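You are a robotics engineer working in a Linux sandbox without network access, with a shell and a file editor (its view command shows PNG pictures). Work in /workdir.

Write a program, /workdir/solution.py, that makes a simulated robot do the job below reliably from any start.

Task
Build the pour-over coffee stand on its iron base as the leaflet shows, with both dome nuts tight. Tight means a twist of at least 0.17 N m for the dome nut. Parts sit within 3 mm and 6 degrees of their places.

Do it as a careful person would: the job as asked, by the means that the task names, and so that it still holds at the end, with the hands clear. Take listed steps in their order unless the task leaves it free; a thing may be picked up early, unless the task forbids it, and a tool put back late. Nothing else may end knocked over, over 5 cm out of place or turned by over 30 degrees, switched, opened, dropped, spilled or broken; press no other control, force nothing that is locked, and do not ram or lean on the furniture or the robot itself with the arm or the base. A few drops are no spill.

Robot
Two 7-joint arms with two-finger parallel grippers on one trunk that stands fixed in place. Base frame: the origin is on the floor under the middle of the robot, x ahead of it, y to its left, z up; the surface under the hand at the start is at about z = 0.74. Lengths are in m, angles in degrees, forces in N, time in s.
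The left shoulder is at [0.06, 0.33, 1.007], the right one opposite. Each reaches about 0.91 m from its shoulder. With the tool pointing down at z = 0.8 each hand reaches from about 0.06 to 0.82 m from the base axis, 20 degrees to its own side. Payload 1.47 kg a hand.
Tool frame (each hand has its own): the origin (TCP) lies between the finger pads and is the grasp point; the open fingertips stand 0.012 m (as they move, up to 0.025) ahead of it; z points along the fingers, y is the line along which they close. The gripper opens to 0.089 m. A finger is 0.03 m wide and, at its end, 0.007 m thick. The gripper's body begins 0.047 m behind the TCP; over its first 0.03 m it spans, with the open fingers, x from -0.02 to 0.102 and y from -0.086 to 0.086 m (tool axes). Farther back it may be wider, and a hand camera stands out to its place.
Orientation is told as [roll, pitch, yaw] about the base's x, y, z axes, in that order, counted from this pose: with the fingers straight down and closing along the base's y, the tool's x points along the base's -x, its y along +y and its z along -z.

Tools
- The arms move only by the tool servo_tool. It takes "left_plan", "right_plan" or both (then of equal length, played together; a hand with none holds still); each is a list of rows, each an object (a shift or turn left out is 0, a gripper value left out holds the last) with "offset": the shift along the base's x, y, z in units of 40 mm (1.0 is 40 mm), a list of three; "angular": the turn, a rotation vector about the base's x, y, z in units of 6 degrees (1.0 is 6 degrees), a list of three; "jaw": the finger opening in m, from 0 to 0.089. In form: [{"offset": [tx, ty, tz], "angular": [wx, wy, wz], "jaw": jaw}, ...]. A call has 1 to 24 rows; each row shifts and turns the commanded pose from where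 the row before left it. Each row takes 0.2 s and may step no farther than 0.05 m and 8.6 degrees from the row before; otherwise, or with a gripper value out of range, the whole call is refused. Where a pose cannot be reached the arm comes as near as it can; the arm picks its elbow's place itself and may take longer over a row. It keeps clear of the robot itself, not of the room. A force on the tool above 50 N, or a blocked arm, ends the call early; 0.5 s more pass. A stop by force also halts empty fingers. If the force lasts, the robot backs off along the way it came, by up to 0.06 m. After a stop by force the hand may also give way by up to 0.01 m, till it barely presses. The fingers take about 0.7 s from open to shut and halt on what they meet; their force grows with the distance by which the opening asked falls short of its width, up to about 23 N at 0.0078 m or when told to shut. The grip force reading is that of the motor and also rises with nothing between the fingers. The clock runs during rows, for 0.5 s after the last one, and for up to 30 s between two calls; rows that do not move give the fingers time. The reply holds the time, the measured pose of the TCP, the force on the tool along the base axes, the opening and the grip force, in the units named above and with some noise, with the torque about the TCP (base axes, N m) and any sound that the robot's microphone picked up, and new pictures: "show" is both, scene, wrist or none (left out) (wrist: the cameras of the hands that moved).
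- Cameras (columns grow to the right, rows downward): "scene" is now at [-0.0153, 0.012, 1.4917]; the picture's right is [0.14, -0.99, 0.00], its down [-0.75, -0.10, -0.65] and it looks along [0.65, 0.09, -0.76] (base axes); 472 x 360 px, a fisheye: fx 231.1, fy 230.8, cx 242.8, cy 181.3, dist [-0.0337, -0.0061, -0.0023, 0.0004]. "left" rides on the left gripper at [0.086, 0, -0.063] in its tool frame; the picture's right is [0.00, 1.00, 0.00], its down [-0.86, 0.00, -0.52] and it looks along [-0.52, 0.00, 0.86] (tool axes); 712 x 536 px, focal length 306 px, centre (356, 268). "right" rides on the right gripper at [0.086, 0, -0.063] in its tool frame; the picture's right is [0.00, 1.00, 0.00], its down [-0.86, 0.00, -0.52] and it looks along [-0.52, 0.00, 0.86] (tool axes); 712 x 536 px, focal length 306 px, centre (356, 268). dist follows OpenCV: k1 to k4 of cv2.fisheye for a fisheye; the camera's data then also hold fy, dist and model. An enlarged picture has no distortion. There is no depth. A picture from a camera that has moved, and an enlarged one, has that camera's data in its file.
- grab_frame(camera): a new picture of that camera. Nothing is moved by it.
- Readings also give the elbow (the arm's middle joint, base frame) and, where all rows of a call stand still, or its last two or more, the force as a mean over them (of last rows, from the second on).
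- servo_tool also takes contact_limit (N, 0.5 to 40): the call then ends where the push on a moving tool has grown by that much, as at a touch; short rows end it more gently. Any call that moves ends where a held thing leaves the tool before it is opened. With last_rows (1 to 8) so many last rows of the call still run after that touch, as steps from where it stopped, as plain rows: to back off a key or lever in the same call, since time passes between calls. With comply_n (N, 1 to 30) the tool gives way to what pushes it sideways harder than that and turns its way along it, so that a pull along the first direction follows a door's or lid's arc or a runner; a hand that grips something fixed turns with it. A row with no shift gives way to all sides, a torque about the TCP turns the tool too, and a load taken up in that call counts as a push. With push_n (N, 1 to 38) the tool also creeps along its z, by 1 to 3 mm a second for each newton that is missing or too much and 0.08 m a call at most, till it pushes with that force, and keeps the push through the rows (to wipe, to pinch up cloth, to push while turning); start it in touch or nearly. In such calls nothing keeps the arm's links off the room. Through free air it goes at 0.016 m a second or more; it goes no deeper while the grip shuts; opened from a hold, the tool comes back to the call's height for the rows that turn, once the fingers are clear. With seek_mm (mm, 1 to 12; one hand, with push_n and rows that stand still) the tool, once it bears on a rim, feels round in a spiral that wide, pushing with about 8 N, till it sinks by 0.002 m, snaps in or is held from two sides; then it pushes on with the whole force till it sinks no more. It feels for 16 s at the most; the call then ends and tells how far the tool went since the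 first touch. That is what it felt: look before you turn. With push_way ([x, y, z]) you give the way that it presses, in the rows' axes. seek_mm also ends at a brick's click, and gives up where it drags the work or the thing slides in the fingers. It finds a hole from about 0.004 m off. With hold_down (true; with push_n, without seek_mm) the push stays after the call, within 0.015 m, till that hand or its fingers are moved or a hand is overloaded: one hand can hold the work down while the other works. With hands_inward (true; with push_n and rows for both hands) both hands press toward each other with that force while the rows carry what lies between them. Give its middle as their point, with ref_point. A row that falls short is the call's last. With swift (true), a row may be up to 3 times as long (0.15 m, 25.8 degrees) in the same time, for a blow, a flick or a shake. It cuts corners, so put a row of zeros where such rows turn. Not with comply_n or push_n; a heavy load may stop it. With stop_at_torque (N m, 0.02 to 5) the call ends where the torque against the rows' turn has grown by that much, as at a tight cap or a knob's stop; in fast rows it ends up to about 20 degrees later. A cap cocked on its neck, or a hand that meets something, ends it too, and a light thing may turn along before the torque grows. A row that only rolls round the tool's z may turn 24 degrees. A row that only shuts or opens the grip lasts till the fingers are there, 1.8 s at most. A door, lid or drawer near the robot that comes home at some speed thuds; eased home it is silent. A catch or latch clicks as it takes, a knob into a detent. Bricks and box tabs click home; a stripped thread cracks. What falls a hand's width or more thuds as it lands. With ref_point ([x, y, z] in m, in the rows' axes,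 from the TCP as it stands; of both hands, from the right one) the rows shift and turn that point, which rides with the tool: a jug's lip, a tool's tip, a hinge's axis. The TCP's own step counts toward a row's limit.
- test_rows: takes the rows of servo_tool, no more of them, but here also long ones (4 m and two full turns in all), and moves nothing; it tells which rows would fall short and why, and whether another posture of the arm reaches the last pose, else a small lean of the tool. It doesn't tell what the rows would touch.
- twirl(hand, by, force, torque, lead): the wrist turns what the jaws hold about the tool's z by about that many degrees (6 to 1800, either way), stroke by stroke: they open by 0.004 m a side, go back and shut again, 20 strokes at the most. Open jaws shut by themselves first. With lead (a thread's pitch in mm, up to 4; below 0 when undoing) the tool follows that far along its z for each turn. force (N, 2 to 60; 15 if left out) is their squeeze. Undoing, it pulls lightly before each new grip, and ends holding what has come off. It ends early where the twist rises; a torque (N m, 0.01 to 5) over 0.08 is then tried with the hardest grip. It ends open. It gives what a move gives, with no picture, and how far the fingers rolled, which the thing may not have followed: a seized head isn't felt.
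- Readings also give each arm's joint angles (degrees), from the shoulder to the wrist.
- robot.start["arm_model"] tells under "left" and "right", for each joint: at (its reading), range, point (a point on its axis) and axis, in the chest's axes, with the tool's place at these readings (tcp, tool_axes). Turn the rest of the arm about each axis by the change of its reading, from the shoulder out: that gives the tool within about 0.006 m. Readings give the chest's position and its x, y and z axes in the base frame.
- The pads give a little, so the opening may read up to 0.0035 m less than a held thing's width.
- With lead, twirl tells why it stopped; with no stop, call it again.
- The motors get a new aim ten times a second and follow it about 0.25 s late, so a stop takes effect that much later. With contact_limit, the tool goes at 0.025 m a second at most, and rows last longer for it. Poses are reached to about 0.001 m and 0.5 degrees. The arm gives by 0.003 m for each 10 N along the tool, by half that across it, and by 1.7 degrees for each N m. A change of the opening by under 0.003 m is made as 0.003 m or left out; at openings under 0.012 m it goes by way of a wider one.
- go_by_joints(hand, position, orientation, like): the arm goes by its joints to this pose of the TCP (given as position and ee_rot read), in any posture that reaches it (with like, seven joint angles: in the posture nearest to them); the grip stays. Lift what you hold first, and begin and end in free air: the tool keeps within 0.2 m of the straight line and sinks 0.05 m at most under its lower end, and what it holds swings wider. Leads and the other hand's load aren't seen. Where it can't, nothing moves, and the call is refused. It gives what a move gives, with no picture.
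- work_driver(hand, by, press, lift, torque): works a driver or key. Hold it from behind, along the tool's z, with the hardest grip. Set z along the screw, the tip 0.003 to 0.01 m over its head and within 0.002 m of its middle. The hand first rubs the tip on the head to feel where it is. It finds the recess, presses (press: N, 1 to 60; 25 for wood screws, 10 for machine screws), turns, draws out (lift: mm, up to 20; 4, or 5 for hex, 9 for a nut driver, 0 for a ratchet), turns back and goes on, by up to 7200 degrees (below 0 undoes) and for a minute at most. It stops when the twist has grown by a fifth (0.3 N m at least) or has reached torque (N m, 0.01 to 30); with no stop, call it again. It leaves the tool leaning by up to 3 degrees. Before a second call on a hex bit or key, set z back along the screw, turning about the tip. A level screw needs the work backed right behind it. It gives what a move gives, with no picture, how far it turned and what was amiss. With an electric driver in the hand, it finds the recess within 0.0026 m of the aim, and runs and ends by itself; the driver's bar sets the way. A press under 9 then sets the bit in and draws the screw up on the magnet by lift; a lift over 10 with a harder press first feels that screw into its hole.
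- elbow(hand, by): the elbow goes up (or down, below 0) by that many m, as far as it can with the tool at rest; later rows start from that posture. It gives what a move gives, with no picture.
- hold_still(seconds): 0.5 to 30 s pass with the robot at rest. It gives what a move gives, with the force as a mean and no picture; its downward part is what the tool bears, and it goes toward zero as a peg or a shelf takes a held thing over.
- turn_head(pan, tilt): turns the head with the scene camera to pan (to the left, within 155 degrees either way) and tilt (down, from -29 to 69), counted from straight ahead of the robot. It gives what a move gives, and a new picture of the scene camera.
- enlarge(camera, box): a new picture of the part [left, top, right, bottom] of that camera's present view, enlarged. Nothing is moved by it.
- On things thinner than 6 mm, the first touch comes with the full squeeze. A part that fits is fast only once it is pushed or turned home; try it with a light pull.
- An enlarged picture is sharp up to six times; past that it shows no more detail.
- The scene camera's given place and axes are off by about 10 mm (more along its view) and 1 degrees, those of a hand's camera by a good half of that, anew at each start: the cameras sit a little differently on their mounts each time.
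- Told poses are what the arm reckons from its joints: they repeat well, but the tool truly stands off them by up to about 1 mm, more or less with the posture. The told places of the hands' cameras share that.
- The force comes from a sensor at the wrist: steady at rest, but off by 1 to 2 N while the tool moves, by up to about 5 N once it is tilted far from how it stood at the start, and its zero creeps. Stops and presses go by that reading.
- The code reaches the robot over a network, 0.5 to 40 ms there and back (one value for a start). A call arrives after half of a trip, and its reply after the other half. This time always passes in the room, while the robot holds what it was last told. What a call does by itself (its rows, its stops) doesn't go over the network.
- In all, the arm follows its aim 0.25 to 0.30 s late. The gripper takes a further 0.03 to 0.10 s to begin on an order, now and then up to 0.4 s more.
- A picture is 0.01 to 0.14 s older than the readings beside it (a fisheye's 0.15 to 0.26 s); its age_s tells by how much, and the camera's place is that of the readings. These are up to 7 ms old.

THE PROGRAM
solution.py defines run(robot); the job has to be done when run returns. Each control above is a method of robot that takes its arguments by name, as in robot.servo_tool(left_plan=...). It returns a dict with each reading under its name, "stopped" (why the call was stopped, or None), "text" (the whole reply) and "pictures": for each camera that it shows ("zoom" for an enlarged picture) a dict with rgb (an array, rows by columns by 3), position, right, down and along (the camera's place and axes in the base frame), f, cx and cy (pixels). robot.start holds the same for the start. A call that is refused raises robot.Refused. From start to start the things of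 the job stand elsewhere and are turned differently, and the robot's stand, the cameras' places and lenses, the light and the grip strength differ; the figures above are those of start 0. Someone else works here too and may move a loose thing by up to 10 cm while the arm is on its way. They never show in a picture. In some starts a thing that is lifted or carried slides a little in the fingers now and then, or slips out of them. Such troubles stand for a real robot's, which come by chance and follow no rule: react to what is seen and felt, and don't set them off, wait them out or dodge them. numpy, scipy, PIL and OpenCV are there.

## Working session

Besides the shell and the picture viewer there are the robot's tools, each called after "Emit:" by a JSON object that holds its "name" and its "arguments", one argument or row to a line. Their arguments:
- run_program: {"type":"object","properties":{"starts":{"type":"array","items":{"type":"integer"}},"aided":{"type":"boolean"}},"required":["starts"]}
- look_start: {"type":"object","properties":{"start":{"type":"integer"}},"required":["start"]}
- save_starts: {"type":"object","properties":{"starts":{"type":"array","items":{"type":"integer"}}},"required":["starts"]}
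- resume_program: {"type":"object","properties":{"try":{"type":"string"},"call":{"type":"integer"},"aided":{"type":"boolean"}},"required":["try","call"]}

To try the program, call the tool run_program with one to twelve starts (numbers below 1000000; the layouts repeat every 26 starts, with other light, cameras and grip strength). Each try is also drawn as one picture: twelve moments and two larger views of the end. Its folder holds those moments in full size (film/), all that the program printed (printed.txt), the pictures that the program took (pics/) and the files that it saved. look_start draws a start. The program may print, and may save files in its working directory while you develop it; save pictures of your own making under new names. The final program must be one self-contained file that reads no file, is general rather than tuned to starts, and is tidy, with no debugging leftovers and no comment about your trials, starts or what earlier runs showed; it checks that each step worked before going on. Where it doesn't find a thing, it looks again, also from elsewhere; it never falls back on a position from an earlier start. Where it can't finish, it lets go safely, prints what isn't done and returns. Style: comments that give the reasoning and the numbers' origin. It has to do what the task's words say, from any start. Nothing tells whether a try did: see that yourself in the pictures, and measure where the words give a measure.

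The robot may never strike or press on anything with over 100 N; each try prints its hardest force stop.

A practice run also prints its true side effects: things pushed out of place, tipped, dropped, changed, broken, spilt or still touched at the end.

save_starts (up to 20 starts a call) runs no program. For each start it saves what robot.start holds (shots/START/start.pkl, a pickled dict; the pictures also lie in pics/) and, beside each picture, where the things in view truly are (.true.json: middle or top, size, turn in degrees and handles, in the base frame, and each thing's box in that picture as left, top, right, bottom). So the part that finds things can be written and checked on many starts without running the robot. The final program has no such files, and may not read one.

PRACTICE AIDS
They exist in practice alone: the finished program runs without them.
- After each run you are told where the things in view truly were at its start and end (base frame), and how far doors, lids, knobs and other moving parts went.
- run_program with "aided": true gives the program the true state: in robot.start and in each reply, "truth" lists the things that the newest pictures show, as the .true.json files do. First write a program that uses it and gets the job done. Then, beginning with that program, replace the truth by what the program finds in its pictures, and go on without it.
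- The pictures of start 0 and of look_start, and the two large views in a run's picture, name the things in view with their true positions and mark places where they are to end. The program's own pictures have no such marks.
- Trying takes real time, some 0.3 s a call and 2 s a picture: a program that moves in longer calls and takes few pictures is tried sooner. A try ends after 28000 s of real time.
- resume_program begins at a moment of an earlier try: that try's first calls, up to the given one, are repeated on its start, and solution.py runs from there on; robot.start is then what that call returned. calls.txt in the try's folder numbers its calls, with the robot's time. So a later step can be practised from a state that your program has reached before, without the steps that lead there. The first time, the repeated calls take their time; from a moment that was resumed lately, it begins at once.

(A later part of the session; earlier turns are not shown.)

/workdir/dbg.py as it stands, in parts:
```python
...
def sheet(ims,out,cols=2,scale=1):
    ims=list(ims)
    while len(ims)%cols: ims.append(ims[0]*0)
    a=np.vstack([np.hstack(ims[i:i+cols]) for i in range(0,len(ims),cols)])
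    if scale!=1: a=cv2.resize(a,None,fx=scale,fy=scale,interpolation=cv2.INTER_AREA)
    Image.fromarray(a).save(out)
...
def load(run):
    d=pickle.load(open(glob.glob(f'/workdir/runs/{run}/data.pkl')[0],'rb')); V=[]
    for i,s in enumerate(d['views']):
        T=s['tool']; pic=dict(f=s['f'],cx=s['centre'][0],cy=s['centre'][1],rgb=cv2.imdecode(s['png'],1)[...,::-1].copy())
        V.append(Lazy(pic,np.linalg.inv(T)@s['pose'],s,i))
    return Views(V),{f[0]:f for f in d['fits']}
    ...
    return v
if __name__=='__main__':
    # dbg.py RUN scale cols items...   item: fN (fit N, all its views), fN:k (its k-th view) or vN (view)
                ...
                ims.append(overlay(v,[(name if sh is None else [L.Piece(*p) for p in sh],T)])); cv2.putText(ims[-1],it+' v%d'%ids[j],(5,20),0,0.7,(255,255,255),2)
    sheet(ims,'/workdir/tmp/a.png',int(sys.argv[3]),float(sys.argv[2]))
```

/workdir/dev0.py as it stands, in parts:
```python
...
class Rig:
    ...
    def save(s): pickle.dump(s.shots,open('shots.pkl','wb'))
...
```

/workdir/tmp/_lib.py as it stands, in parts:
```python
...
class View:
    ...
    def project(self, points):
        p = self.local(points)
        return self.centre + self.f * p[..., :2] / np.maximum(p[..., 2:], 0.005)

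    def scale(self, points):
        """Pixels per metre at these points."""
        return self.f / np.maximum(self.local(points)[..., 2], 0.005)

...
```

```bash
cd /workdir && cat src/g_job.py
```

```text
# ---------------------------------------------------------------- the job

class Seat(namedtuple('Seat', 'kind host offset depth')):
    """Where a part goes: its pose on the host, and how far above that the two can first touch."""

    def pose(self):
        return self.host.pose @ self.offset


HIGH = 1.02  # a hand at this height passes over the finished stand (0.94) with its camera
NEAR = (20, 20, 2, 0.01, 0.01, 10)
# In the tool frame: between flat pads a part can slide along x and z and turn about y.
IN_HAND = (10, 0.7, 10, 0.4, 10, 0.4)
IN_SEAT = (1, 1, 10, 3, 3, 3)
# The reach of a foot that goes into a hole, from its middle toward the diagonal.
FOOT = {'post': 11.3 * MM, 'beaker': 30 * MM, 'dripper': 24.5 * MM}


def socket(kind, pose):
    """For a post in its seat, the socket round it, whose edges are easily taken for the post's."""
    return [apply(pose, block(13, 13, 0, 24))] if kind == 'post' else []


class Job:
    def __init__(self, robot):
        self.arms = [Arm(robot, side) for side in ('left', 'right')]
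        self.parts, self.fixtures, self.stand = [], [], []
        self.area = TABLE_AREA
        self.held = self.grip = None  # the part in the fingers, and its pose in the tool frame

    def of_kind(self, kind):
        return [part for part in self.parts if part.kind == kind]

    def loose(self):
        return [part for part in self.parts if part not in self.stand]

    def others(self, *things):
        return [thing for thing in self.parts + self.fixtures if thing not in things]

    # ------------------------------------------------------------ finding everything

    def look_round(self):
        """Survey the table with both hands, from other places too if need be."""
        right = self.arms[1]
        right.swing(station(right, PARK))
        for nudge in NUDGES:
            try:
                return self.find_parts([survey(arm, nudge) for arm in self.arms])
            except Trouble as trouble:
                print(f'Looking round: {trouble}.')
        raise Trouble('the parts were not all found')

    def find_parts(self, own_views):
        views, table = own_views[0] + own_views[1], self.arm.table
        parts, area = [], TABLE_AREA
        for kind, facts in KINDS.items():
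            found = sightings(kind, views, table, area, parts)[:facts.count]
            if sum(seen.support > facts.support for seen in found) < facts.count:
                raise Trouble(f'a {kind} is missing')
            parts += [Thing(kind, seen.pose) for seen in found]
            if kind == 'base':
                base = parts[0]
                area = own_area(views, table, base)
                # Each arm is off in height by its own millimetre or two.
                for arm, own in zip(self.arms, own_views):
                    arm.table = fit(base.shape, base.pose, own, UPRIGHT).pose[2, 3]
        self.parts, self.stand, self.area = parts, [base], area
        a, b = [post.pose[:3, 3] for post in self.of_kind('post')]
        _, back, low, high = area
        self.fixtures = [
            Thing('holder', shift(*(a + b)[:2] / 2, table) @ spin(z=heading(a - b))),
            Thing('rest', shift(z=-KINDS['bridge'].foot) @ self.of_kind('bridge')[0].pose),
            Thing('leaflet', shift(back, 0, table)),
            Thing('neighbour', shift(0.6, low, table) @ spin(z=-90)),
            Thing('neighbour', shift(0.6, high, table) @ spin(z=90))]

    def look_again(self):
        """Find the base and all loose parts anew; go on looking from elsewhere while one is missing."""
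        views, missing = [], [self.stand[0]] + self.loose()
        for nudge, arm in itertools.product(NUDGES, sorted(self.arms, key=lambda arm: arm is not self.arm)):
            self.use(arm)
            self.fly(station(arm, SURVEY[2], nudge))
            arm.set_jaw(OPEN)
            for place in SURVEY[2:]:
                self.fly(station(arm, place, nudge))
                arm.settle()
                views.append(arm.look())
            for part in list(missing):
                seen = self.see(part, views, NEAR if part in self.stand else LOOSE, 8 * MM)
                if seen.support > KINDS[part.kind].support and seen.count > 60:
                    self.update(part, seen.pose)
                    missing.remove(part)
            for part in list(missing):
                others = [other for other in self.parts if other not in missing]
                found = sightings(part.kind, views, arm.table, self.area, others)
                if found and found[0].support > KINDS[part.kind].support:
                    D('FOUND', part.kind, _fmt(found[0].pose), round(found[0].support, 2), 'was', _fmt(part.pose))
                    self.update(part, found[0].pose)
                    missing.remove(part)
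            if not missing:
                return
        raise Lost(f'the {missing[0].kind} is nowhere to be seen')

    # ------------------------------------------------------------ moving about

    def use(self, arm):
        """Work with this arm from now on; the other one makes way."""
        if arm is not self.arm:
            self.fly(station(self.arm, PARK))
            for thing in self.others():
                thing.pose = shift(z=arm.table - self.arm.table) @ thing.pose
            self.arm = arm

    def fly(self, goal):
        """Take the empty hand over everything to a high pose, with the arm in a fresh posture."""
        arm = self.arm
        if arm.aim[2, 3] < HIGH - MM:
            arm.go(arm.leaned(shift(z=HIGH - arm.aim[2, 3]) @ arm.aim), rest=0)
        arm.swing(arm.leaned(shift(z=max(0, HIGH - goal[2, 3])) @ goal, 15 * MM))

    def travel(self, goal):
        """Carry the held part up, across and down, in separate calls so that no corner is cut."""
        arm = self.arm
        points = np.vstack([hand_points(GRIPS[self.held.kind].opening), filled(self.held.bodies(self.grip))])
        across = way_across(arm, goal, points, self.others(self.held))
        if across[0][2, 3] > arm.aim[2, 3] + MM:
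            arm.go(across[0], rest=0)
        arm.go(*across[1:], rest=0)
        arm.go(arm.leaned(goal))

    def clear_of(self, part, tool):
        """The tool pose drawn back and raised till the whole hand is 15 mm over the part."""
        lowest = apply(tool @ BACK, hand_points(GRIPS[part.kind].opening))[:, 2].min()
        return self.arm.leaned(shift(z=max(0, part.corners()[:, 2].max() + 15 * MM - lowest)) @ tool @ BACK)

    # ------------------------------------------------------------ measuring

    def unhidden(self, thing, views):
        """The views without the parts that stand in front of the thing."""
        middle, clear = thing.corners().mean(0), []
        for view in views:
            eye = view.pose[:3, 3]
            bodies = [body for other in self.parts if other not in (thing, self.held) for body in other.bodies()
                      if np.linalg.norm(body.mean(0) - eye) < np.linalg.norm(middle - eye)
                      and body[:, 2].max() > thing.pose[2, 3] + 10 * MM]
            if self.held not in (None, thing):
                bodies += self.held.bodies(view.tool @ self.grip)
            clear.append(view.hiding(bodies))
        return clear

    def see(self, thing, views, freedom=NEAR, slack=4 * MM):
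        """Fit a standing thing near where it is expected."""
        views = self.unhidden(thing, views)
        _, pose = scan(thing.shape, [thing.pose], views, slack, MM)[0]
        return fit(thing.shape, pose, views, freedom)

    def locate(self, thing, views):
        """Bring a standing thing's pose up to date."""
        seen = self.see(thing, views)
        if seen.support < 0.4:
            raise Trouble(f'the {thing.kind} is not where it was')
        self.update(thing, seen.pose)

    def update(self, thing, pose):
        """What has been built moves as one."""
        change = pose @ inverse(thing.pose)
        for moved in self.stand if thing in self.stand else [thing]:
            moved.pose = change @ moved.pose

    def expect(self, parts, view):
        """Make sure that no part is gone from a place which the view shows well."""
        for part in parts:
            seen = self.see(part, [view])
            if seen.count > 60 and seen.support < 0.35:
                raise Trouble(f'the {part.kind} is not where it was')

    def measure_grip(self, views, background=()):
        """See how the held part sits in the fingers, leaving out bodies behind it that would mislead."""
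        part, tool = self.held, views[0].tool
        if not self.holding():
            raise Trouble(f'the {part.kind} is no longer in the fingers')
        views = [view.hiding(background) for view in views]
        # The bridge's ring can also roll between the pads.
        freedom = IN_HAND[:5] + (5,) if part.kind == 'bridge' else IN_HAND
        seen = fit(part.shape, tool @ self.grip, views, freedom, frame=tool)
        if seen.support < 0.75:
            guesses = [tool @ spin(y=angle) @ self.grip for angle in range(-24, 25, 2)]
            for _, guess in scan(part.shape, guesses, views, 10 * MM, MM, tool[:3, ::2].T)[:3]:
                other = fit(part.shape, guess, views, freedom, frame=tool)
                if other.support > seen.support + 0.1 and other.count > 0.5 * seen.count:
                    seen = other
        if seen.support < 0.4:
            raise Trouble(f'the {part.kind} is not seen clearly in the fingers')
        D('  GRIP', np.round((inverse(tool) @ seen.pose @ inverse(self.grip))[:3, 3] * 1e3, 1), np.round(turn_between(self.grip, inverse(tool) @ seen.pose), 1))
        part.pose, self.grip = seen.pose, inverse(tool) @ seen.pose

    def inspect(self):
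        """Look at the stand slantwise from the robot's side, where heights and leans show."""
        arm, base = self.arm, self.stand[0]
        self.fly(shift(*base.pose[:2, 3]) @ hand(-0.09, 0, HIGH, -170 * arm.sign))
        arm.set_jaw(OPEN)
        return arm.look()

    def sits(self, part, views):
        """Whether the part is seen in the pose that it is taken to have, well within 3 mm and 6 degrees."""
        views = [view.hiding(socket(part.kind, part.pose)) for view in self.unhidden(part, views)]
        seen = fit(part.shape, part.pose, views, IN_SEAT)
        off = inverse(part.pose) @ seen.pose
        D('  SITS', part.kind, round(seen.support, 2), seen.count, _fmt(off))
        return seen.support > 0.4 and np.linalg.norm(off[:3, 3]) < 3 * MM and lean(off) < 5

    # ------------------------------------------------------------ taking and setting down

    def take(self, part, plan, wary):
        """Pick a part up. If wary, see first that no loose part has been moved."""
        arm, grip = plan.arm, GRIPS[part.kind]
        self.use(arm)
        part.pose = part.pose @ spin(z=plan.pick_turn)
        self.fly(self.clear_of(part, part.pose @ plan.tool))
        if wary:
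            arm.settle()
            self.expect(self.loose(), arm.look())
        arm.go(self.clear_of(part, part.pose @ plan.tool), jaw=grip.opening)
        self.locate(part, [arm.look(), arm.look(part.corners())])
        tool = part.pose @ plan.tool
        arm.go(self.clear_of(part, tool), rest=0)
        if arm.feel(tool @ BACK, 5 * MM) or arm.feel(tool, 5 * MM):
            raise Trouble(f'the fingers met something on their way to the {part.kind}')
        seen = self.see(part, [arm.look()])
        if seen.support < 0.35 or apart(seen.pose, part.pose) > 4 * MM:
            raise Trouble(f'the {part.kind} is not between the fingers')
        arm.set_jaw(0)
        self.held, self.grip = part, inverse(arm.pose) @ part.pose
        if not self.holding():
            width, self.held = arm.opening, None
            arm.set_jaw(grip.opening)
            raise Trouble(f'the fingers closed to {width / MM:.0f} mm on the {part.kind}')
        arm.go(arm.leaned(shift(z=grip.lift) @ arm.aim), step=0.01)

    def holding(self):
        if self.held is None:
            return False
        low, high = GRIPS[self.held.kind].widths
        return low < self.arm.opening < high

    def tool_for(self, pose, plan):
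        """The tool pose that brings the held part to the pose, turned about as planned."""
        period = KINDS[self.held.kind].period
        turn = heading((spin(z=plan.put_turn) @ plan.tool @ self.grip)[:3, 0])
        turn -= wrap(turn, period) if period else 0
        return pose @ spin(z=turn) @ inverse(self.grip)

    def edge_in(self, seated, depth, toward):
        """Start the held part's foot into its hole edge first. Returns whether it met the rim.

        A socket leaves 0.35 mm a side, less than the arm's error, and a foot that is dragged over
        the rim turns the part in the fingers. Leaned toward a diagonal, so that this side is 5.5 mm
        lower, the foot dips into the hole from 3.5 mm aside. It is moved till it bears on the wall,
        let down along it and set upright.
        """
        arm, reach = self.arm, FOOT[self.held.kind]
        edge = self.grip @ spin(z=toward) @ shift(reach)
        slant = math.degrees(math.asin(5.5 * MM / (2 * reach)))

        def tool(share, aside, height):
            return shift(z=height) @ seated @ edge @ shift(aside * MM) @ spin(y=share * slant) @ inverse(edge)

        def dip():
            return (arm.pose @ edge - seated @ edge)[2, 3] + 0.3 * MM

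        arm.go(tool(1, -3.5, depth + 12 * MM), step=0.01, rest=0)
        if not arm.feel(tool(1, -3.5, depth - 14 * MM), 1.2 * MM, 3):
            return False
        arm.follow([tool(1, 2.1, dip())], 1.5 * MM, rest=1)
        arm.feel(tool(1, 2.1, dip() - 3.3 * MM), MM, 3)
        height = dip()
        D('  dip', round((height - depth) * 1e3, 1))
        # The part gives way in the fingers, so the push against the wall has to go on all the while.
        arm.follow([tool(share, 3.5 - 1.4 * share, height) for share in (0.85, 0.7, 0.55, 0.4, 0.2, 0)])
        if not arm.feel(tool(0, 2.1, height - 4 * MM), 1.5 * MM):
            arm.follow([tool(0, 0.7, height - 4 * MM)], rest=0)
        return True

    def put(self, seat, plan):
        """Bring the held part into its seat, by sight and then by feel."""
        arm, part = self.arm, self.held

        def goal(height):
            return arm.leaned(shift(z=height) @ self.tool_for(seat.pose(), plan))

        def still_to_go():
            return (arm.pose @ self.grip - seat.pose())[2, 3]

        # From a little behind, the camera sees the seat beside the part's foot.
        behind = shift(*-25 * MM * spin(z=heading(goal(0)[:3, 0]))[:3, 0])
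        self.travel(behind @ goal(seat.depth + 15 * MM))
        for attempt in range(5):
            views = [arm.look()]
            if part.kind in ('post', 'nut'):
                views.append(arm.look(np.vstack([apply(seat.pose(), block(15, 15, 0, 25)),
                                                 apply(arm.pose @ self.grip, block(15, 15, 0, 20))])))
            self.measure_grip(views, socket(part.kind, seat.pose()))
            self.locate(seat.host, views)
            arm.go(goal(seat.depth + 15 * MM), step=0.01, rest=0)
            if part.kind == 'post' or (attempt and part.kind in FOOT):
                started = self.edge_in(goal(0), seat.depth, 45 + 90 * attempt)
            else:
                started = True
            touched = started and arm.feel(shift(z=-10 * MM - still_to_go()) @ arm.aim, 1.5 * MM)
            D('  left', started, touched, round(still_to_go() * 1e3, 2), np.round((arm.pose - goal(0))[:2, 3] * 1e3, 2))
            # A nut starts on its thread 8 mm up; one that has missed stands on the stud's tip.
            if touched and still_to_go() < (10 * MM if part.kind == 'nut' else min(0.65 * seat.depth, 7 * MM)):
                return
            arm.go(arm.leaned(shift(z=seat.depth + 15 * MM - still_to_go()) @ arm.aim), step=0.01, rest=0)
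            arm.go(arm.leaned(behind @ goal(seat.depth + 15 * MM)), step=0.01)
        raise Trouble(f'the {part.kind} does not go into its place')

    def set_aside(self, spot, plan):
        """Stand the held part on the table."""
        arm = self.arm
        self.travel(shift(z=25 * MM) @ self.tool_for(spot, plan))
        self.measure_grip([arm.look()])
        arm.go(shift(z=15 * MM) @ self.tool_for(spot, plan), step=0.01)
        arm.feel(shift(z=-10 * MM) @ self.tool_for(spot, plan), 1.5 * MM, 3)
        self.release()

    def screw(self):
        """Run the nut down its M6 thread (1 mm a turn, six turns) and tighten it.

        0.25 N m is asked for, since the wrist's torque reading is off by a few hundredths.
        """
        for _ in range(6):
            stopped = self.arm.twirl(by=1800, lead=1.0, torque=0.25)
            if stopped and 'torque asked for' in stopped:
                return
        self.held = None
        raise Trouble('the nut does not come tight')

    def release(self):
        arm, part = self.arm, self.held
        part.pose, self.held = arm.pose @ self.grip, None
        arm.set_jaw(min(GRIPS[part.kind].opening, arm.opening + 14 * MM))
        clear = self.clear_of(part, arm.aim)
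        arm.go(arm.leaned(arm.aim @ BACK), step=0.01, rest=0)
        arm.go(clear, rest=0)

    # ------------------------------------------------------------ the steps

    def fetch(self, seat, wary):
        """Take a part for the seat, by way of a free spot if no one hand can do it all."""
        kind = seat.kind
        parts = [part for part in self.loose() if part.kind == kind]
        at_part = {part: holds(self.arms, kind, part.pose, self.others(part)) for part in parts}
        at_seat = holds(self.arms, kind, seat.pose(), self.others(seat.host), seat=True)
        part = max(parts, key=lambda part: best_plan(at_part[part], at_seat).merit)
        plan = best_plan(at_part[part], at_seat)
        if plan.merit < 2 * MM:
            relays = []
            for other in parts:
                things = self.others(other)
                for spot in free_spots(self.arms, other.pose, self.area, self.arm.table, things):
                    at_spot = holds(self.arms, kind, spot, things)
                    legs = best_plan(at_part[other], at_spot), best_plan(at_spot, at_seat)
                    relays.append((min(leg.merit for leg in legs), other, spot, legs))
                    if relays[-1][0] > AMPLE:
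                        break
            merit, other, spot, legs = max(relays, key=lambda relay: relay[0])
            if merit > plan.merit + 1.5 * MM:
                D('PLAN relay', kind, legs[0].arm.side, round(legs[0].merit * 1e3, 1), _fmt(spot))
                part, plan, table = other, legs[1], self.arm.table
                self.take(part, legs[0], wary)
                self.set_aside(shift(z=self.arm.table - table) @ spot, legs[0])
                part.pose = shift(*part.pose[:2, 3], self.arm.table)
        D('PLAN', kind, plan.arm.side, round(plan.merit * 1e3, 1), plan.pick_turn, plan.put_turn, _fmt(part.pose))
        if plan.merit < -4 * MM:
            raise Trouble(f'no hand can get at the {kind} and its place')
        self.take(part, plan, wary)
        return part, plan

    def free_hand(self):
        """After a mishap, stand a part that is still held on a free spot, or just draw back."""
        arm = self.arm
        if self.holding():
            part, tool = self.held, inverse(self.grip)
            things = self.others(part)
            spot = free_spots([arm], arm.pose, self.area, arm.table, things)[0]
            _, turn = best_turn(arm, part.kind, tool, spot, things)
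            self.set_aside(spot, Plan(0, arm, tool, 0, turn))
        else:
            self.held = None
            arm.follow([arm.leaned(arm.aim @ BACK)], step=0.01, rest=0)

    def fit_part(self, seat):
        """One of the leaflet's steps, with a few fresh starts after a mishap."""
        for attempt in range(6):
            try:
                if attempt:
                    self.free_hand()
                    self.look_again()
                part, plan = self.fetch(seat, wary=not attempt)
                self.put(seat, plan)
                if part.kind == 'nut':
                    self.screw()
                self.release()
                view = self.inspect()
                self.locate(self.stand[0], [view])
                part.pose = seat.pose() @ spin(z=heading((inverse(seat.pose()) @ part.pose)[:3, 0]))
                if not self.sits(part, [view, self.arm.look(part.corners())]) and False:
                    raise Trouble(f'the {part.kind} does not sit in its place')
                self.stand.append(part)
                return part
            except Trouble as trouble:
                print(f'Fitting the {seat.kind}: {trouble}.')
                D('TROUBLE', trouble)
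                if isinstance(trouble, Lost):
                    break
        raise Trouble(f'the {seat.kind} could not be fitted')

    def far_first(self, seats):
        """Seats for a pair of parts, so ordered that the second part is not carried past the first."""
        source = next(part for part in self.loose() if part.kind == seats[0].kind)
        return sorted(seats, key=lambda seat: -apart(seat.pose(), source.pose))

    def build(self):
        """The leaflet's steps in their order. The heights are those of the parts' shapes."""
        base, ends = self.stand[0], (SOCKET_X, -SOCKET_X)
        for seat in self.far_first([Seat('post', base, shift(x, 0, PLATE_TOP), SOCKET_TOP - PLATE_TOP) for x in ends]):
            self.fit_part(seat)
        self.fit_part(Seat('beaker', base, shift(z=PLATE_TOP), 6 * MM))
        bridge = self.fit_part(Seat('bridge', base, shift(z=PLATE_TOP + POST_WOOD), POST_TOP - POST_WOOD))
        for seat in self.far_first([Seat('nut', bridge, shift(x, 0, BRIDGE_THICK), 12 * MM) for x in ends]):
            self.fit_part(seat)
        dripper = self.fit_part(Seat('dripper', bridge, shift(z=-4 * MM), 12 * MM))
        self.fit_part(Seat('filter', dripper, shift(z=16 * MM), 50 * MM))
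        view = self.arm.look()
        for part in self.stand:
            self.sits(part, [view])
        self.fly(station(self.arm, PARK))


def run(robot):
    job = Job(robot)
    job.look_round()
    job.build()
```

```bash
cd /workdir && cp -r src src_bak_0140 && ls runs && grep -h "^RES\|^DROP\|^TROUBLE" runs/018_start*/log.txt | cut -c1-220; du -sh runs; df -h /workdir | tail -1
```

```text
001_start0
003_start0
004_start0
004_start1
004_start2
005_start0
006_start11
006_start3
006_start4
006_start5
006_start6
006_start7
006_start9
007_start3
008_start3
009_start3
010_start3
010_start4
011_start4
012_start0
012_start1
012_start2
012_start5
013_start0
014_start0
014_start10
014_start11
014_start12
014_start2
014_start27
014_start3
014_start4
014_start6
014_start7
014_start8
014_start9
015_start7
016_start7
017_start0
017_start12
017_start3
017_start4
018_start1
018_start11
018_start4
018_start5
018_start6
018_start8
DROP filter 1 (699.1 -180.2 913.0) yaw 28.4 lean 0.1 _Drop()
RES filter right [17, 18, 19, 20, 21] [([0.695, -0.165, 0.772], [0.74, 0.804], -161.0)]
DROP dripper 13 (629.0 -29.4 895.5) yaw 95.7 lean 0.1 _Drop()
RES dripper right [25, 26, 27, 28, 29] [([0.581, -0.103, 0.777], [0.722, 0.832], 102.0)]
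DROP nut 1 (612.3 210.4 909.2) yaw -13.0 lean 0.1 _Drop()
RES nut left [33, 34, 35, 36, 37] [([0.615, 0.21, 0.75], [0.74, 0.761], 86.0), ([0.494, 0.133, 0.75], [0.74, 0.761], -4.0)]
DROP nut 12 (602.5 101.6 908.5) yaw -15.1 lean 0.2 _Drop()
RES nut left [41, 42, 43, 44, 45] [([0.615, 0.21, 0.75], [0.74, 0.761], 86.0), ([0.57, 0.077, 0.75], [0.74, 0.761], 51.0)]
DROP bridge 11 (655.6 19.2 899.6) yaw 87.4 lean 0.1 _Drop()
RES bridge right [49, 50, 51, 52, 53] [([0.59, 0.022, 0.754], [0.735, 0.774], -91.0)]
DROP beaker 8 (506.4 8.6 821.9) yaw 83.4 lean 0.2 _Drop()
RES beaker right [57, 58, 59, 60, 61] [([0.382, 0.06, 0.77], [0.728, 0.812], 68.0)]
DROP post 8 (684.6 98.9 868.2) yaw -22.6 lean 0.2 _Drop()
RES post left [65, 66, 67, 68, 69] [([0.773, 0.118, 0.78], [0.772, 0.788], -103.0), ([0.771, 0.053, 0.814], [0.748, 0.88], -83.0)]
DROP post 3 (724.0 7.5 797.4) yaw 38.9 lean 0.2 _Drop()
RES post right [73, 74, 75, 76, 77] [([0.773, 0.117, 0.78], [0.772, 0.788], -103.0), ([0.715, -0.031, 0.76], [0.74, 0.78], -2.0)]
DROP filter 8 (708.6 -151.7 942.4) yaw 82.2 lean 0.1 _Drop()
RES filter right [17, 18, 19, 20, 21] [([0.743, -0.137, 0.771], [0.709, 0.832], -106.0)]
DROP dripper 5 (562.3 -236.8 896.4) yaw 35.4 lean 0.0 _Drop()
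RES dripper right [25, 26, 27, 28, 29] [([0.55, -0.302, 0.777], [0.716, 0.838], -155.0)]
DROP nut 7 (522.3 63.5 908.2) yaw 67.1 lean 0.1 _Drop()
RES nut right [33, 34, 35, 36, 37] [([0.443, -0.024, 0.75], [0.74, 0.761], 47.0), ([0.505, 0.087, 0.75], [0.74, 0.761], 6.0)]
TROUBLE nut the nut is not where it was
DROP bridge 8 (624.8 -16.0 900.5) yaw -90.2 lean 0.2 _Drop()
RES bridge left [43, 44, 45, 46, 47] [([0.584, -0.057, 0.752], [0.739, 0.765], -92.0)]
DROP beaker 7 (672.6 50.8 823.6) yaw 44.7 lean 0.3 _Drop()
RES beaker left [51, 52, 53, 54, 55] [([0.643, 0.158, 0.77], [0.728, 0.812], -152.0)]
DROP post 4 (753.0 -74.7 870.6) yaw 117.7 lean 13.6 _Drop()
RES post right [59, 60, 61, 62, 63] [([0.773, -0.002, 0.814], [0.748, 0.88], -95.0), ([0.817, -0.072, 0.803], [0.765, 0.84], -100.0)]
DROP post 6 (696.6 10.4 798.7) yaw 54.0 lean 0.2 _Drop()
RES post left [67, 68, 69, 70, 71] [([0.733, 0.006, 0.806], [0.74, 0.872], -63.0), ([0.817, -0.072, 0.803], [0.765, 0.84], -100.0)]
DROP filter 1 (726.2 -73.9 913.4) yaw 73.6 lean 0.1 _Drop()
RES filter right [17, 18, 19, 20, 21] [([0.662, -0.056, 0.771], [0.711, 0.831], 71.0)]
DROP dripper 7 (551.3 -41.2 896.2) yaw 60.4 lean 0.1 _Drop()
RES dripper right [25, 26, 27, 28, 29] [([0.554, -0.051, 0.777], [0.706, 0.848], -84.0)]
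DROP nut 1 (530.7 197.5 909.2) yaw -61.3 lean 0.1 _Drop()
RES nut left [33, 34, 35, 36, 37] [([0.572, 0.278, 0.75], [0.74, 0.761], -107.0), ([0.539, 0.208, 0.75], [0.74, 0.761], 24.0)]
DROP nut 2 (572.5 278.6 909.2) yaw 13.5 lean 0.1 _Drop()
RES nut left [41, 42, 43, 44, 45] [([0.583, 0.281, 0.75], [0.74, 0.761], -96.0), ([0.539, 0.208, 0.75], [0.74, 0.761], 24.0)]
DROP bridge 7 (635.0 35.6 900.2) yaw 88.8 lean 0.1 _Drop()
RES bridge right [49, 50, 51, 52, 53] [([0.58, 0.063, 0.753], [0.74, 0.766], -90.0)]
DROP beaker 13 (659.9 119.9 823.5) yaw 78.9 lean 0.0 _Drop()
RES beaker left [57, 58, 59, 60, 61] [([0.716, 0.126, 0.782], [0.738, 0.827], 51.0)]
DROP post 10 (685.0 151.9 879.0) yaw 66.3 lean 0.1 _Drop()
RES post left [65, 66, 67, 68, 69] [([0.766, 0.155, 0.815], [0.748, 0.881], -82.0), ([0.787, 0.109, 0.78], [0.756, 0.804], -128.0)]
TROUBLE post the post is not where it was
DROP filter 11 (658.6 -154.5 942.9) yaw 71.1 lean 0.3 _Drop()
RES filter right [17, 18, 19, 20, 21] [([0.594, -0.131, 0.776], [0.711, 0.841], 102.0)]
DROP dripper 7 (533.5 -181.1 896.5) yaw 47.3 lean 0.4 _Drop()
RES dripper right [25, 26, 27, 28, 29] [([0.483, -0.153, 0.773], [0.74, 0.807], -96.0)]
DROP nut 2 (503.3 127.4 909.4) yaw 28.6 lean 0.2 _Drop()
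RES nut right [33, 34, 35, 36, 37] [([0.411, 0.019, 0.75], [0.74, 0.761], 74.0), ([0.501, 0.126, 0.75], [0.74, 0.761], -73.0)]
DROP nut 11 (523.7 -50.5 908.7) yaw 84.5 lean 0.1 _Drop()
RES nut right [41, 42, 43, 44, 45] [([0.488, -0.029, 0.75], [0.74, 0.761], 127.0), ([0.501, 0.126, 0.75], [0.74, 0.761], -73.0)]
DROP bridge 2 (545.9 -55.7 901.5) yaw -84.8 lean 0.2 _Drop()
RES bridge left [49, 50, 51, 52, 53] [([0.531, -0.049, 0.758], [0.754, 0.762], -97.0)]
DROP beaker 5 (633.9 46.1 823.7) yaw 19.5 lean 0.2 _Drop()
RES beaker left [57, 58, 59, 60, 61] [([0.613, 0.068, 0.786], [0.74, 0.832], -97.0)]
DROP post 3 (716.1 12.3 799.0) yaw 41.2 lean 0.3 _Drop()
RES post left [65, 66, 67, 68, 69] [([0.766, 0.08, 0.814], [0.748, 0.88], -92.0), ([0.684, -0.011, 0.762], [0.754, 0.77], -157.0)]
DROP post 12 (695.6 -9.7 804.3) yaw 91.7 lean 17.5 _Drop()
RES post left [73, 74, 75, 76, 77] [([0.644, 0.034, 0.762], [0.74, 0.784], 147.0), ([0.684, -0.011, 0.762], [0.754, 0.77], -171.0)]
DROP filter 12 (713.2 -223.8 872.5) yaw 30.8 lean 0.1 Trouble('a part slipped out of the right hand')
RES filter right [17, 18, 19, 20, 21] [([0.704, -0.225, 0.771], [0.702, 0.84], -119.0)]
DROP dripper 10 (644.0 -84.7 896.1) yaw 72.1 lean 0.1 _Drop()
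RES dripper right [25, 26, 27, 28, 29] [([0.512, -0.137, 0.777], [0.706, 0.848], 128.0)]
DROP nut 8 (598.8 120.5 908.0) yaw 29.8 lean 0.1 _Drop()
RES nut left [33, 34, 35, 36, 37] [([0.714, 0.141, 0.75], [0.74, 0.761], 79.0), ([0.555, 0.125, 0.75], [0.74, 0.761], 146.0)]
DROP nut 4 (713.9 141.6 908.5) yaw 0.2 lean 0.2 _Drop()
RES nut left [41, 42, 43, 44, 45] [([0.778, 0.153, 0.75], [0.74, 0.761], 54.0), ([0.555, 0.125, 0.75], [0.74, 0.761], 146.0)]
DROP bridge 8 (647.6 -4.0 899.6) yaw 95.3 lean 0.1 _Drop()
RES bridge right [49, 50, 51, 52, 53] [([0.583, -0.01, 0.751], [0.739, 0.763], -81.0)]
DROP beaker 11 (431.7 11.9 822.6) yaw -8.6 lean 0.1 _Drop()
RES beaker right [57, 58, 59, 60, 61] [([0.377, 0.1, 0.77], [0.731, 0.809], 22.0)]
DROP post 4 (727.9 58.8 868.5) yaw -48.9 lean 0.1 _Drop()
RES post left [65, 66, 67, 68, 69] [([0.749, -0.042, 0.748], [0.74, 0.756], -163.0), ([0.782, -0.011, 0.814], [0.748, 0.88], -82.0)]
DROP post 4 (726.7 -45.3 798.3) yaw 52.0 lean 0.2 _Drop()
RES post right [73, 74, 75, 76, 77] [([0.744, -0.043, 0.748], [0.74, 0.756], -162.0), ([0.793, 0.004, 0.78], [0.772, 0.788], -38.0)]
DROP filter 10 (682.3 -66.2 942.9) yaw 78.9 lean 0.2 _Drop()
RES filter right [17, 18, 19, 20, 21] [([0.726, -0.058, 0.771], [0.704, 0.838], -163.0)]
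DROP dripper 8 (499.4 -58.3 895.9) yaw -9.3 lean 0.2 _Drop()
RES dripper left [25, 26, 27, 28, 29] [([0.449, -0.092, 0.777], [0.706, 0.848], -44.0)]
DROP nut 13 (625.8 132.6 908.6) yaw 42.5 lean 0.1 _Drop()
RES nut left [33, 34, 35, 36, 37] [([0.602, 0.159, 0.75], [0.74, 0.761], 83.0), ([0.385, 0.193, 0.75], [0.74, 0.761], -63.0)]
DROP nut 13 (413.0 167.3 909.1) yaw 68.5 lean 0.2 Trouble('a part slipped out of the right hand')
RES nut right [41, 42, 43, 44, 45] [([0.602, 0.159, 0.75], [0.74, 0.761], 83.0), ([0.399, 0.182, 0.75], [0.74, 0.761], -25.0)]
DROP bridge 11 (644.9 32.0 899.9) yaw -88.9 lean 0.1 _Drop()
RES bridge left [49, 50, 51, 52, 53] [([0.62, 0.041, 0.764], [0.751, 0.777], -89.0)]
DROP beaker 2 (650.8 195.8 822.6) yaw 5.8 lean 0.3 _Drop()
RES beaker left [57, 58, 59, 60, 61] [([0.675, 0.325, 0.77], [0.735, 0.805], -15.0)]
DROP post 3 (715.2 113.8 798.0) yaw 38.2 lean 0.3 _Drop()
RES post left [65, 66, 67, 68, 69] [([0.672, 0.15, 0.748], [0.74, 0.756], -81.0), ([0.767, 0.06, 0.814], [0.748, 0.88], -91.0)]
DROP post 3 (715.9 76.8 798.0) yaw 38.0 lean 0.3 _Drop()
RES post left [73, 74, 75, 76, 77] [([0.672, 0.15, 0.748], [0.74, 0.756], -81.0), ([0.677, 0.081, 0.766], [0.745, 0.787], 2.0)]
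943M	runs
/dev/vda        252G  2.4G   79G   3% /
```

```bash
cd /workdir && cat > tmp/drops.py <<'E'
import sys,pickle,glob; sys.path.insert(0,'/workdir')
import dbg,numpy as np,cv2
L=dbg.L
def cases(kind=None):
    out=[]
    for r in (1,4,5,6,8,11):
        run=f'018_start{r}'; st=pickle.load(open(f'/workdir/runs/{run}/data.pkl','rb'))['states']; seen=[]
        for s in st:
            if 'kind' not in s: continue
            ts=[t for t in s['truth'] if t['name'].endswith(s['kind']) and 'crank' not in t['name']]
            known=[np.array(p)[:3,3] for k,p in s['things'] if k==s['kind']]+seen
            ts=[t for t in ts if all(np.linalg.norm(np.array(t['centre'][:2])-k[:2])>0.008 for k in known)]
            if not ts: continue
            seen.append(np.array(ts[0]['centre']))
            if kind in (None,s['kind']): out.append((run,s,ts[0]))
    return out
def crop(v,p,r=0.11,n=260):
    uv=v.project(np.array(p)); h=r*v.scale(np.array(p))
    M=np.array([[n/2/h,0,n/2-uv[0]*n/2/h],[0,n/2/h,n/2-uv[1]*n/2/h]]); return M
if __name__=='__main__':
    ims=[]
    for run,s,t in cases(sys.argv[1])[int(sys.argv[2]):int(sys.argv[3])]:
        V,_=dbg.load(run)
        for i in s['ids']:
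            v=V[i]; im=cv2.warpAffine(v.rgb,crop(v,t['centre']),(260,260)); cv2.putText(im,f'{run[9:]} {i}',(3,14),0,.5,(255,255,255),1); ims.append(im)
    dbg.sheet(ims,'/workdir/tmp/a.png',5)
E
python3 tmp/drops.py post 0 6
```

```text
(no output)
```

View /workdir/tmp/a.png

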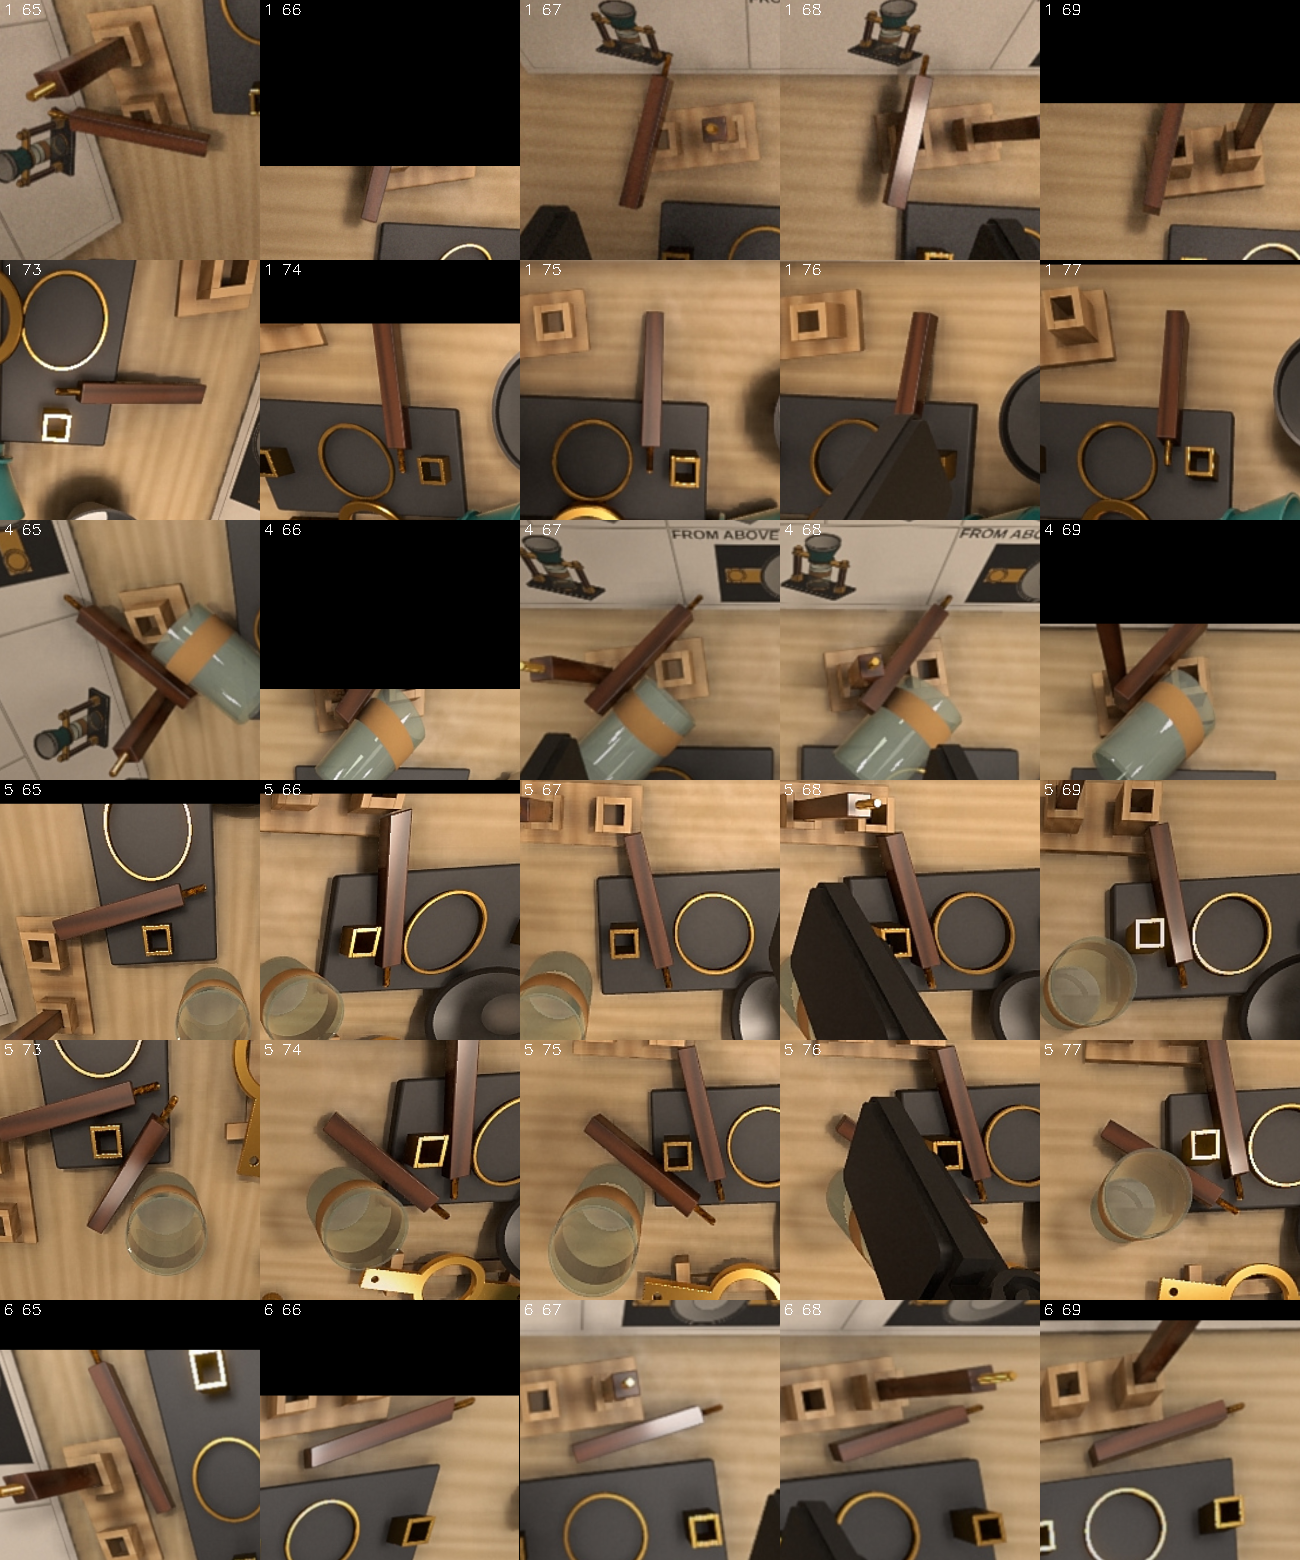

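```bash
cd /workdir && python3 tmp/drops.py filter 0 3 && cp tmp/a.png tmp/b.png && python3 tmp/drops.py dripper 0 3 && python3 -c "
from PIL import Image;import numpy as np
Image.fromarray(np.vstack([np.array(Image.open('/workdir/tmp/%s.png'%n)) for n in 'ba'])).save('/workdir/tmp/a.png')"
```

```text
(no output)
```

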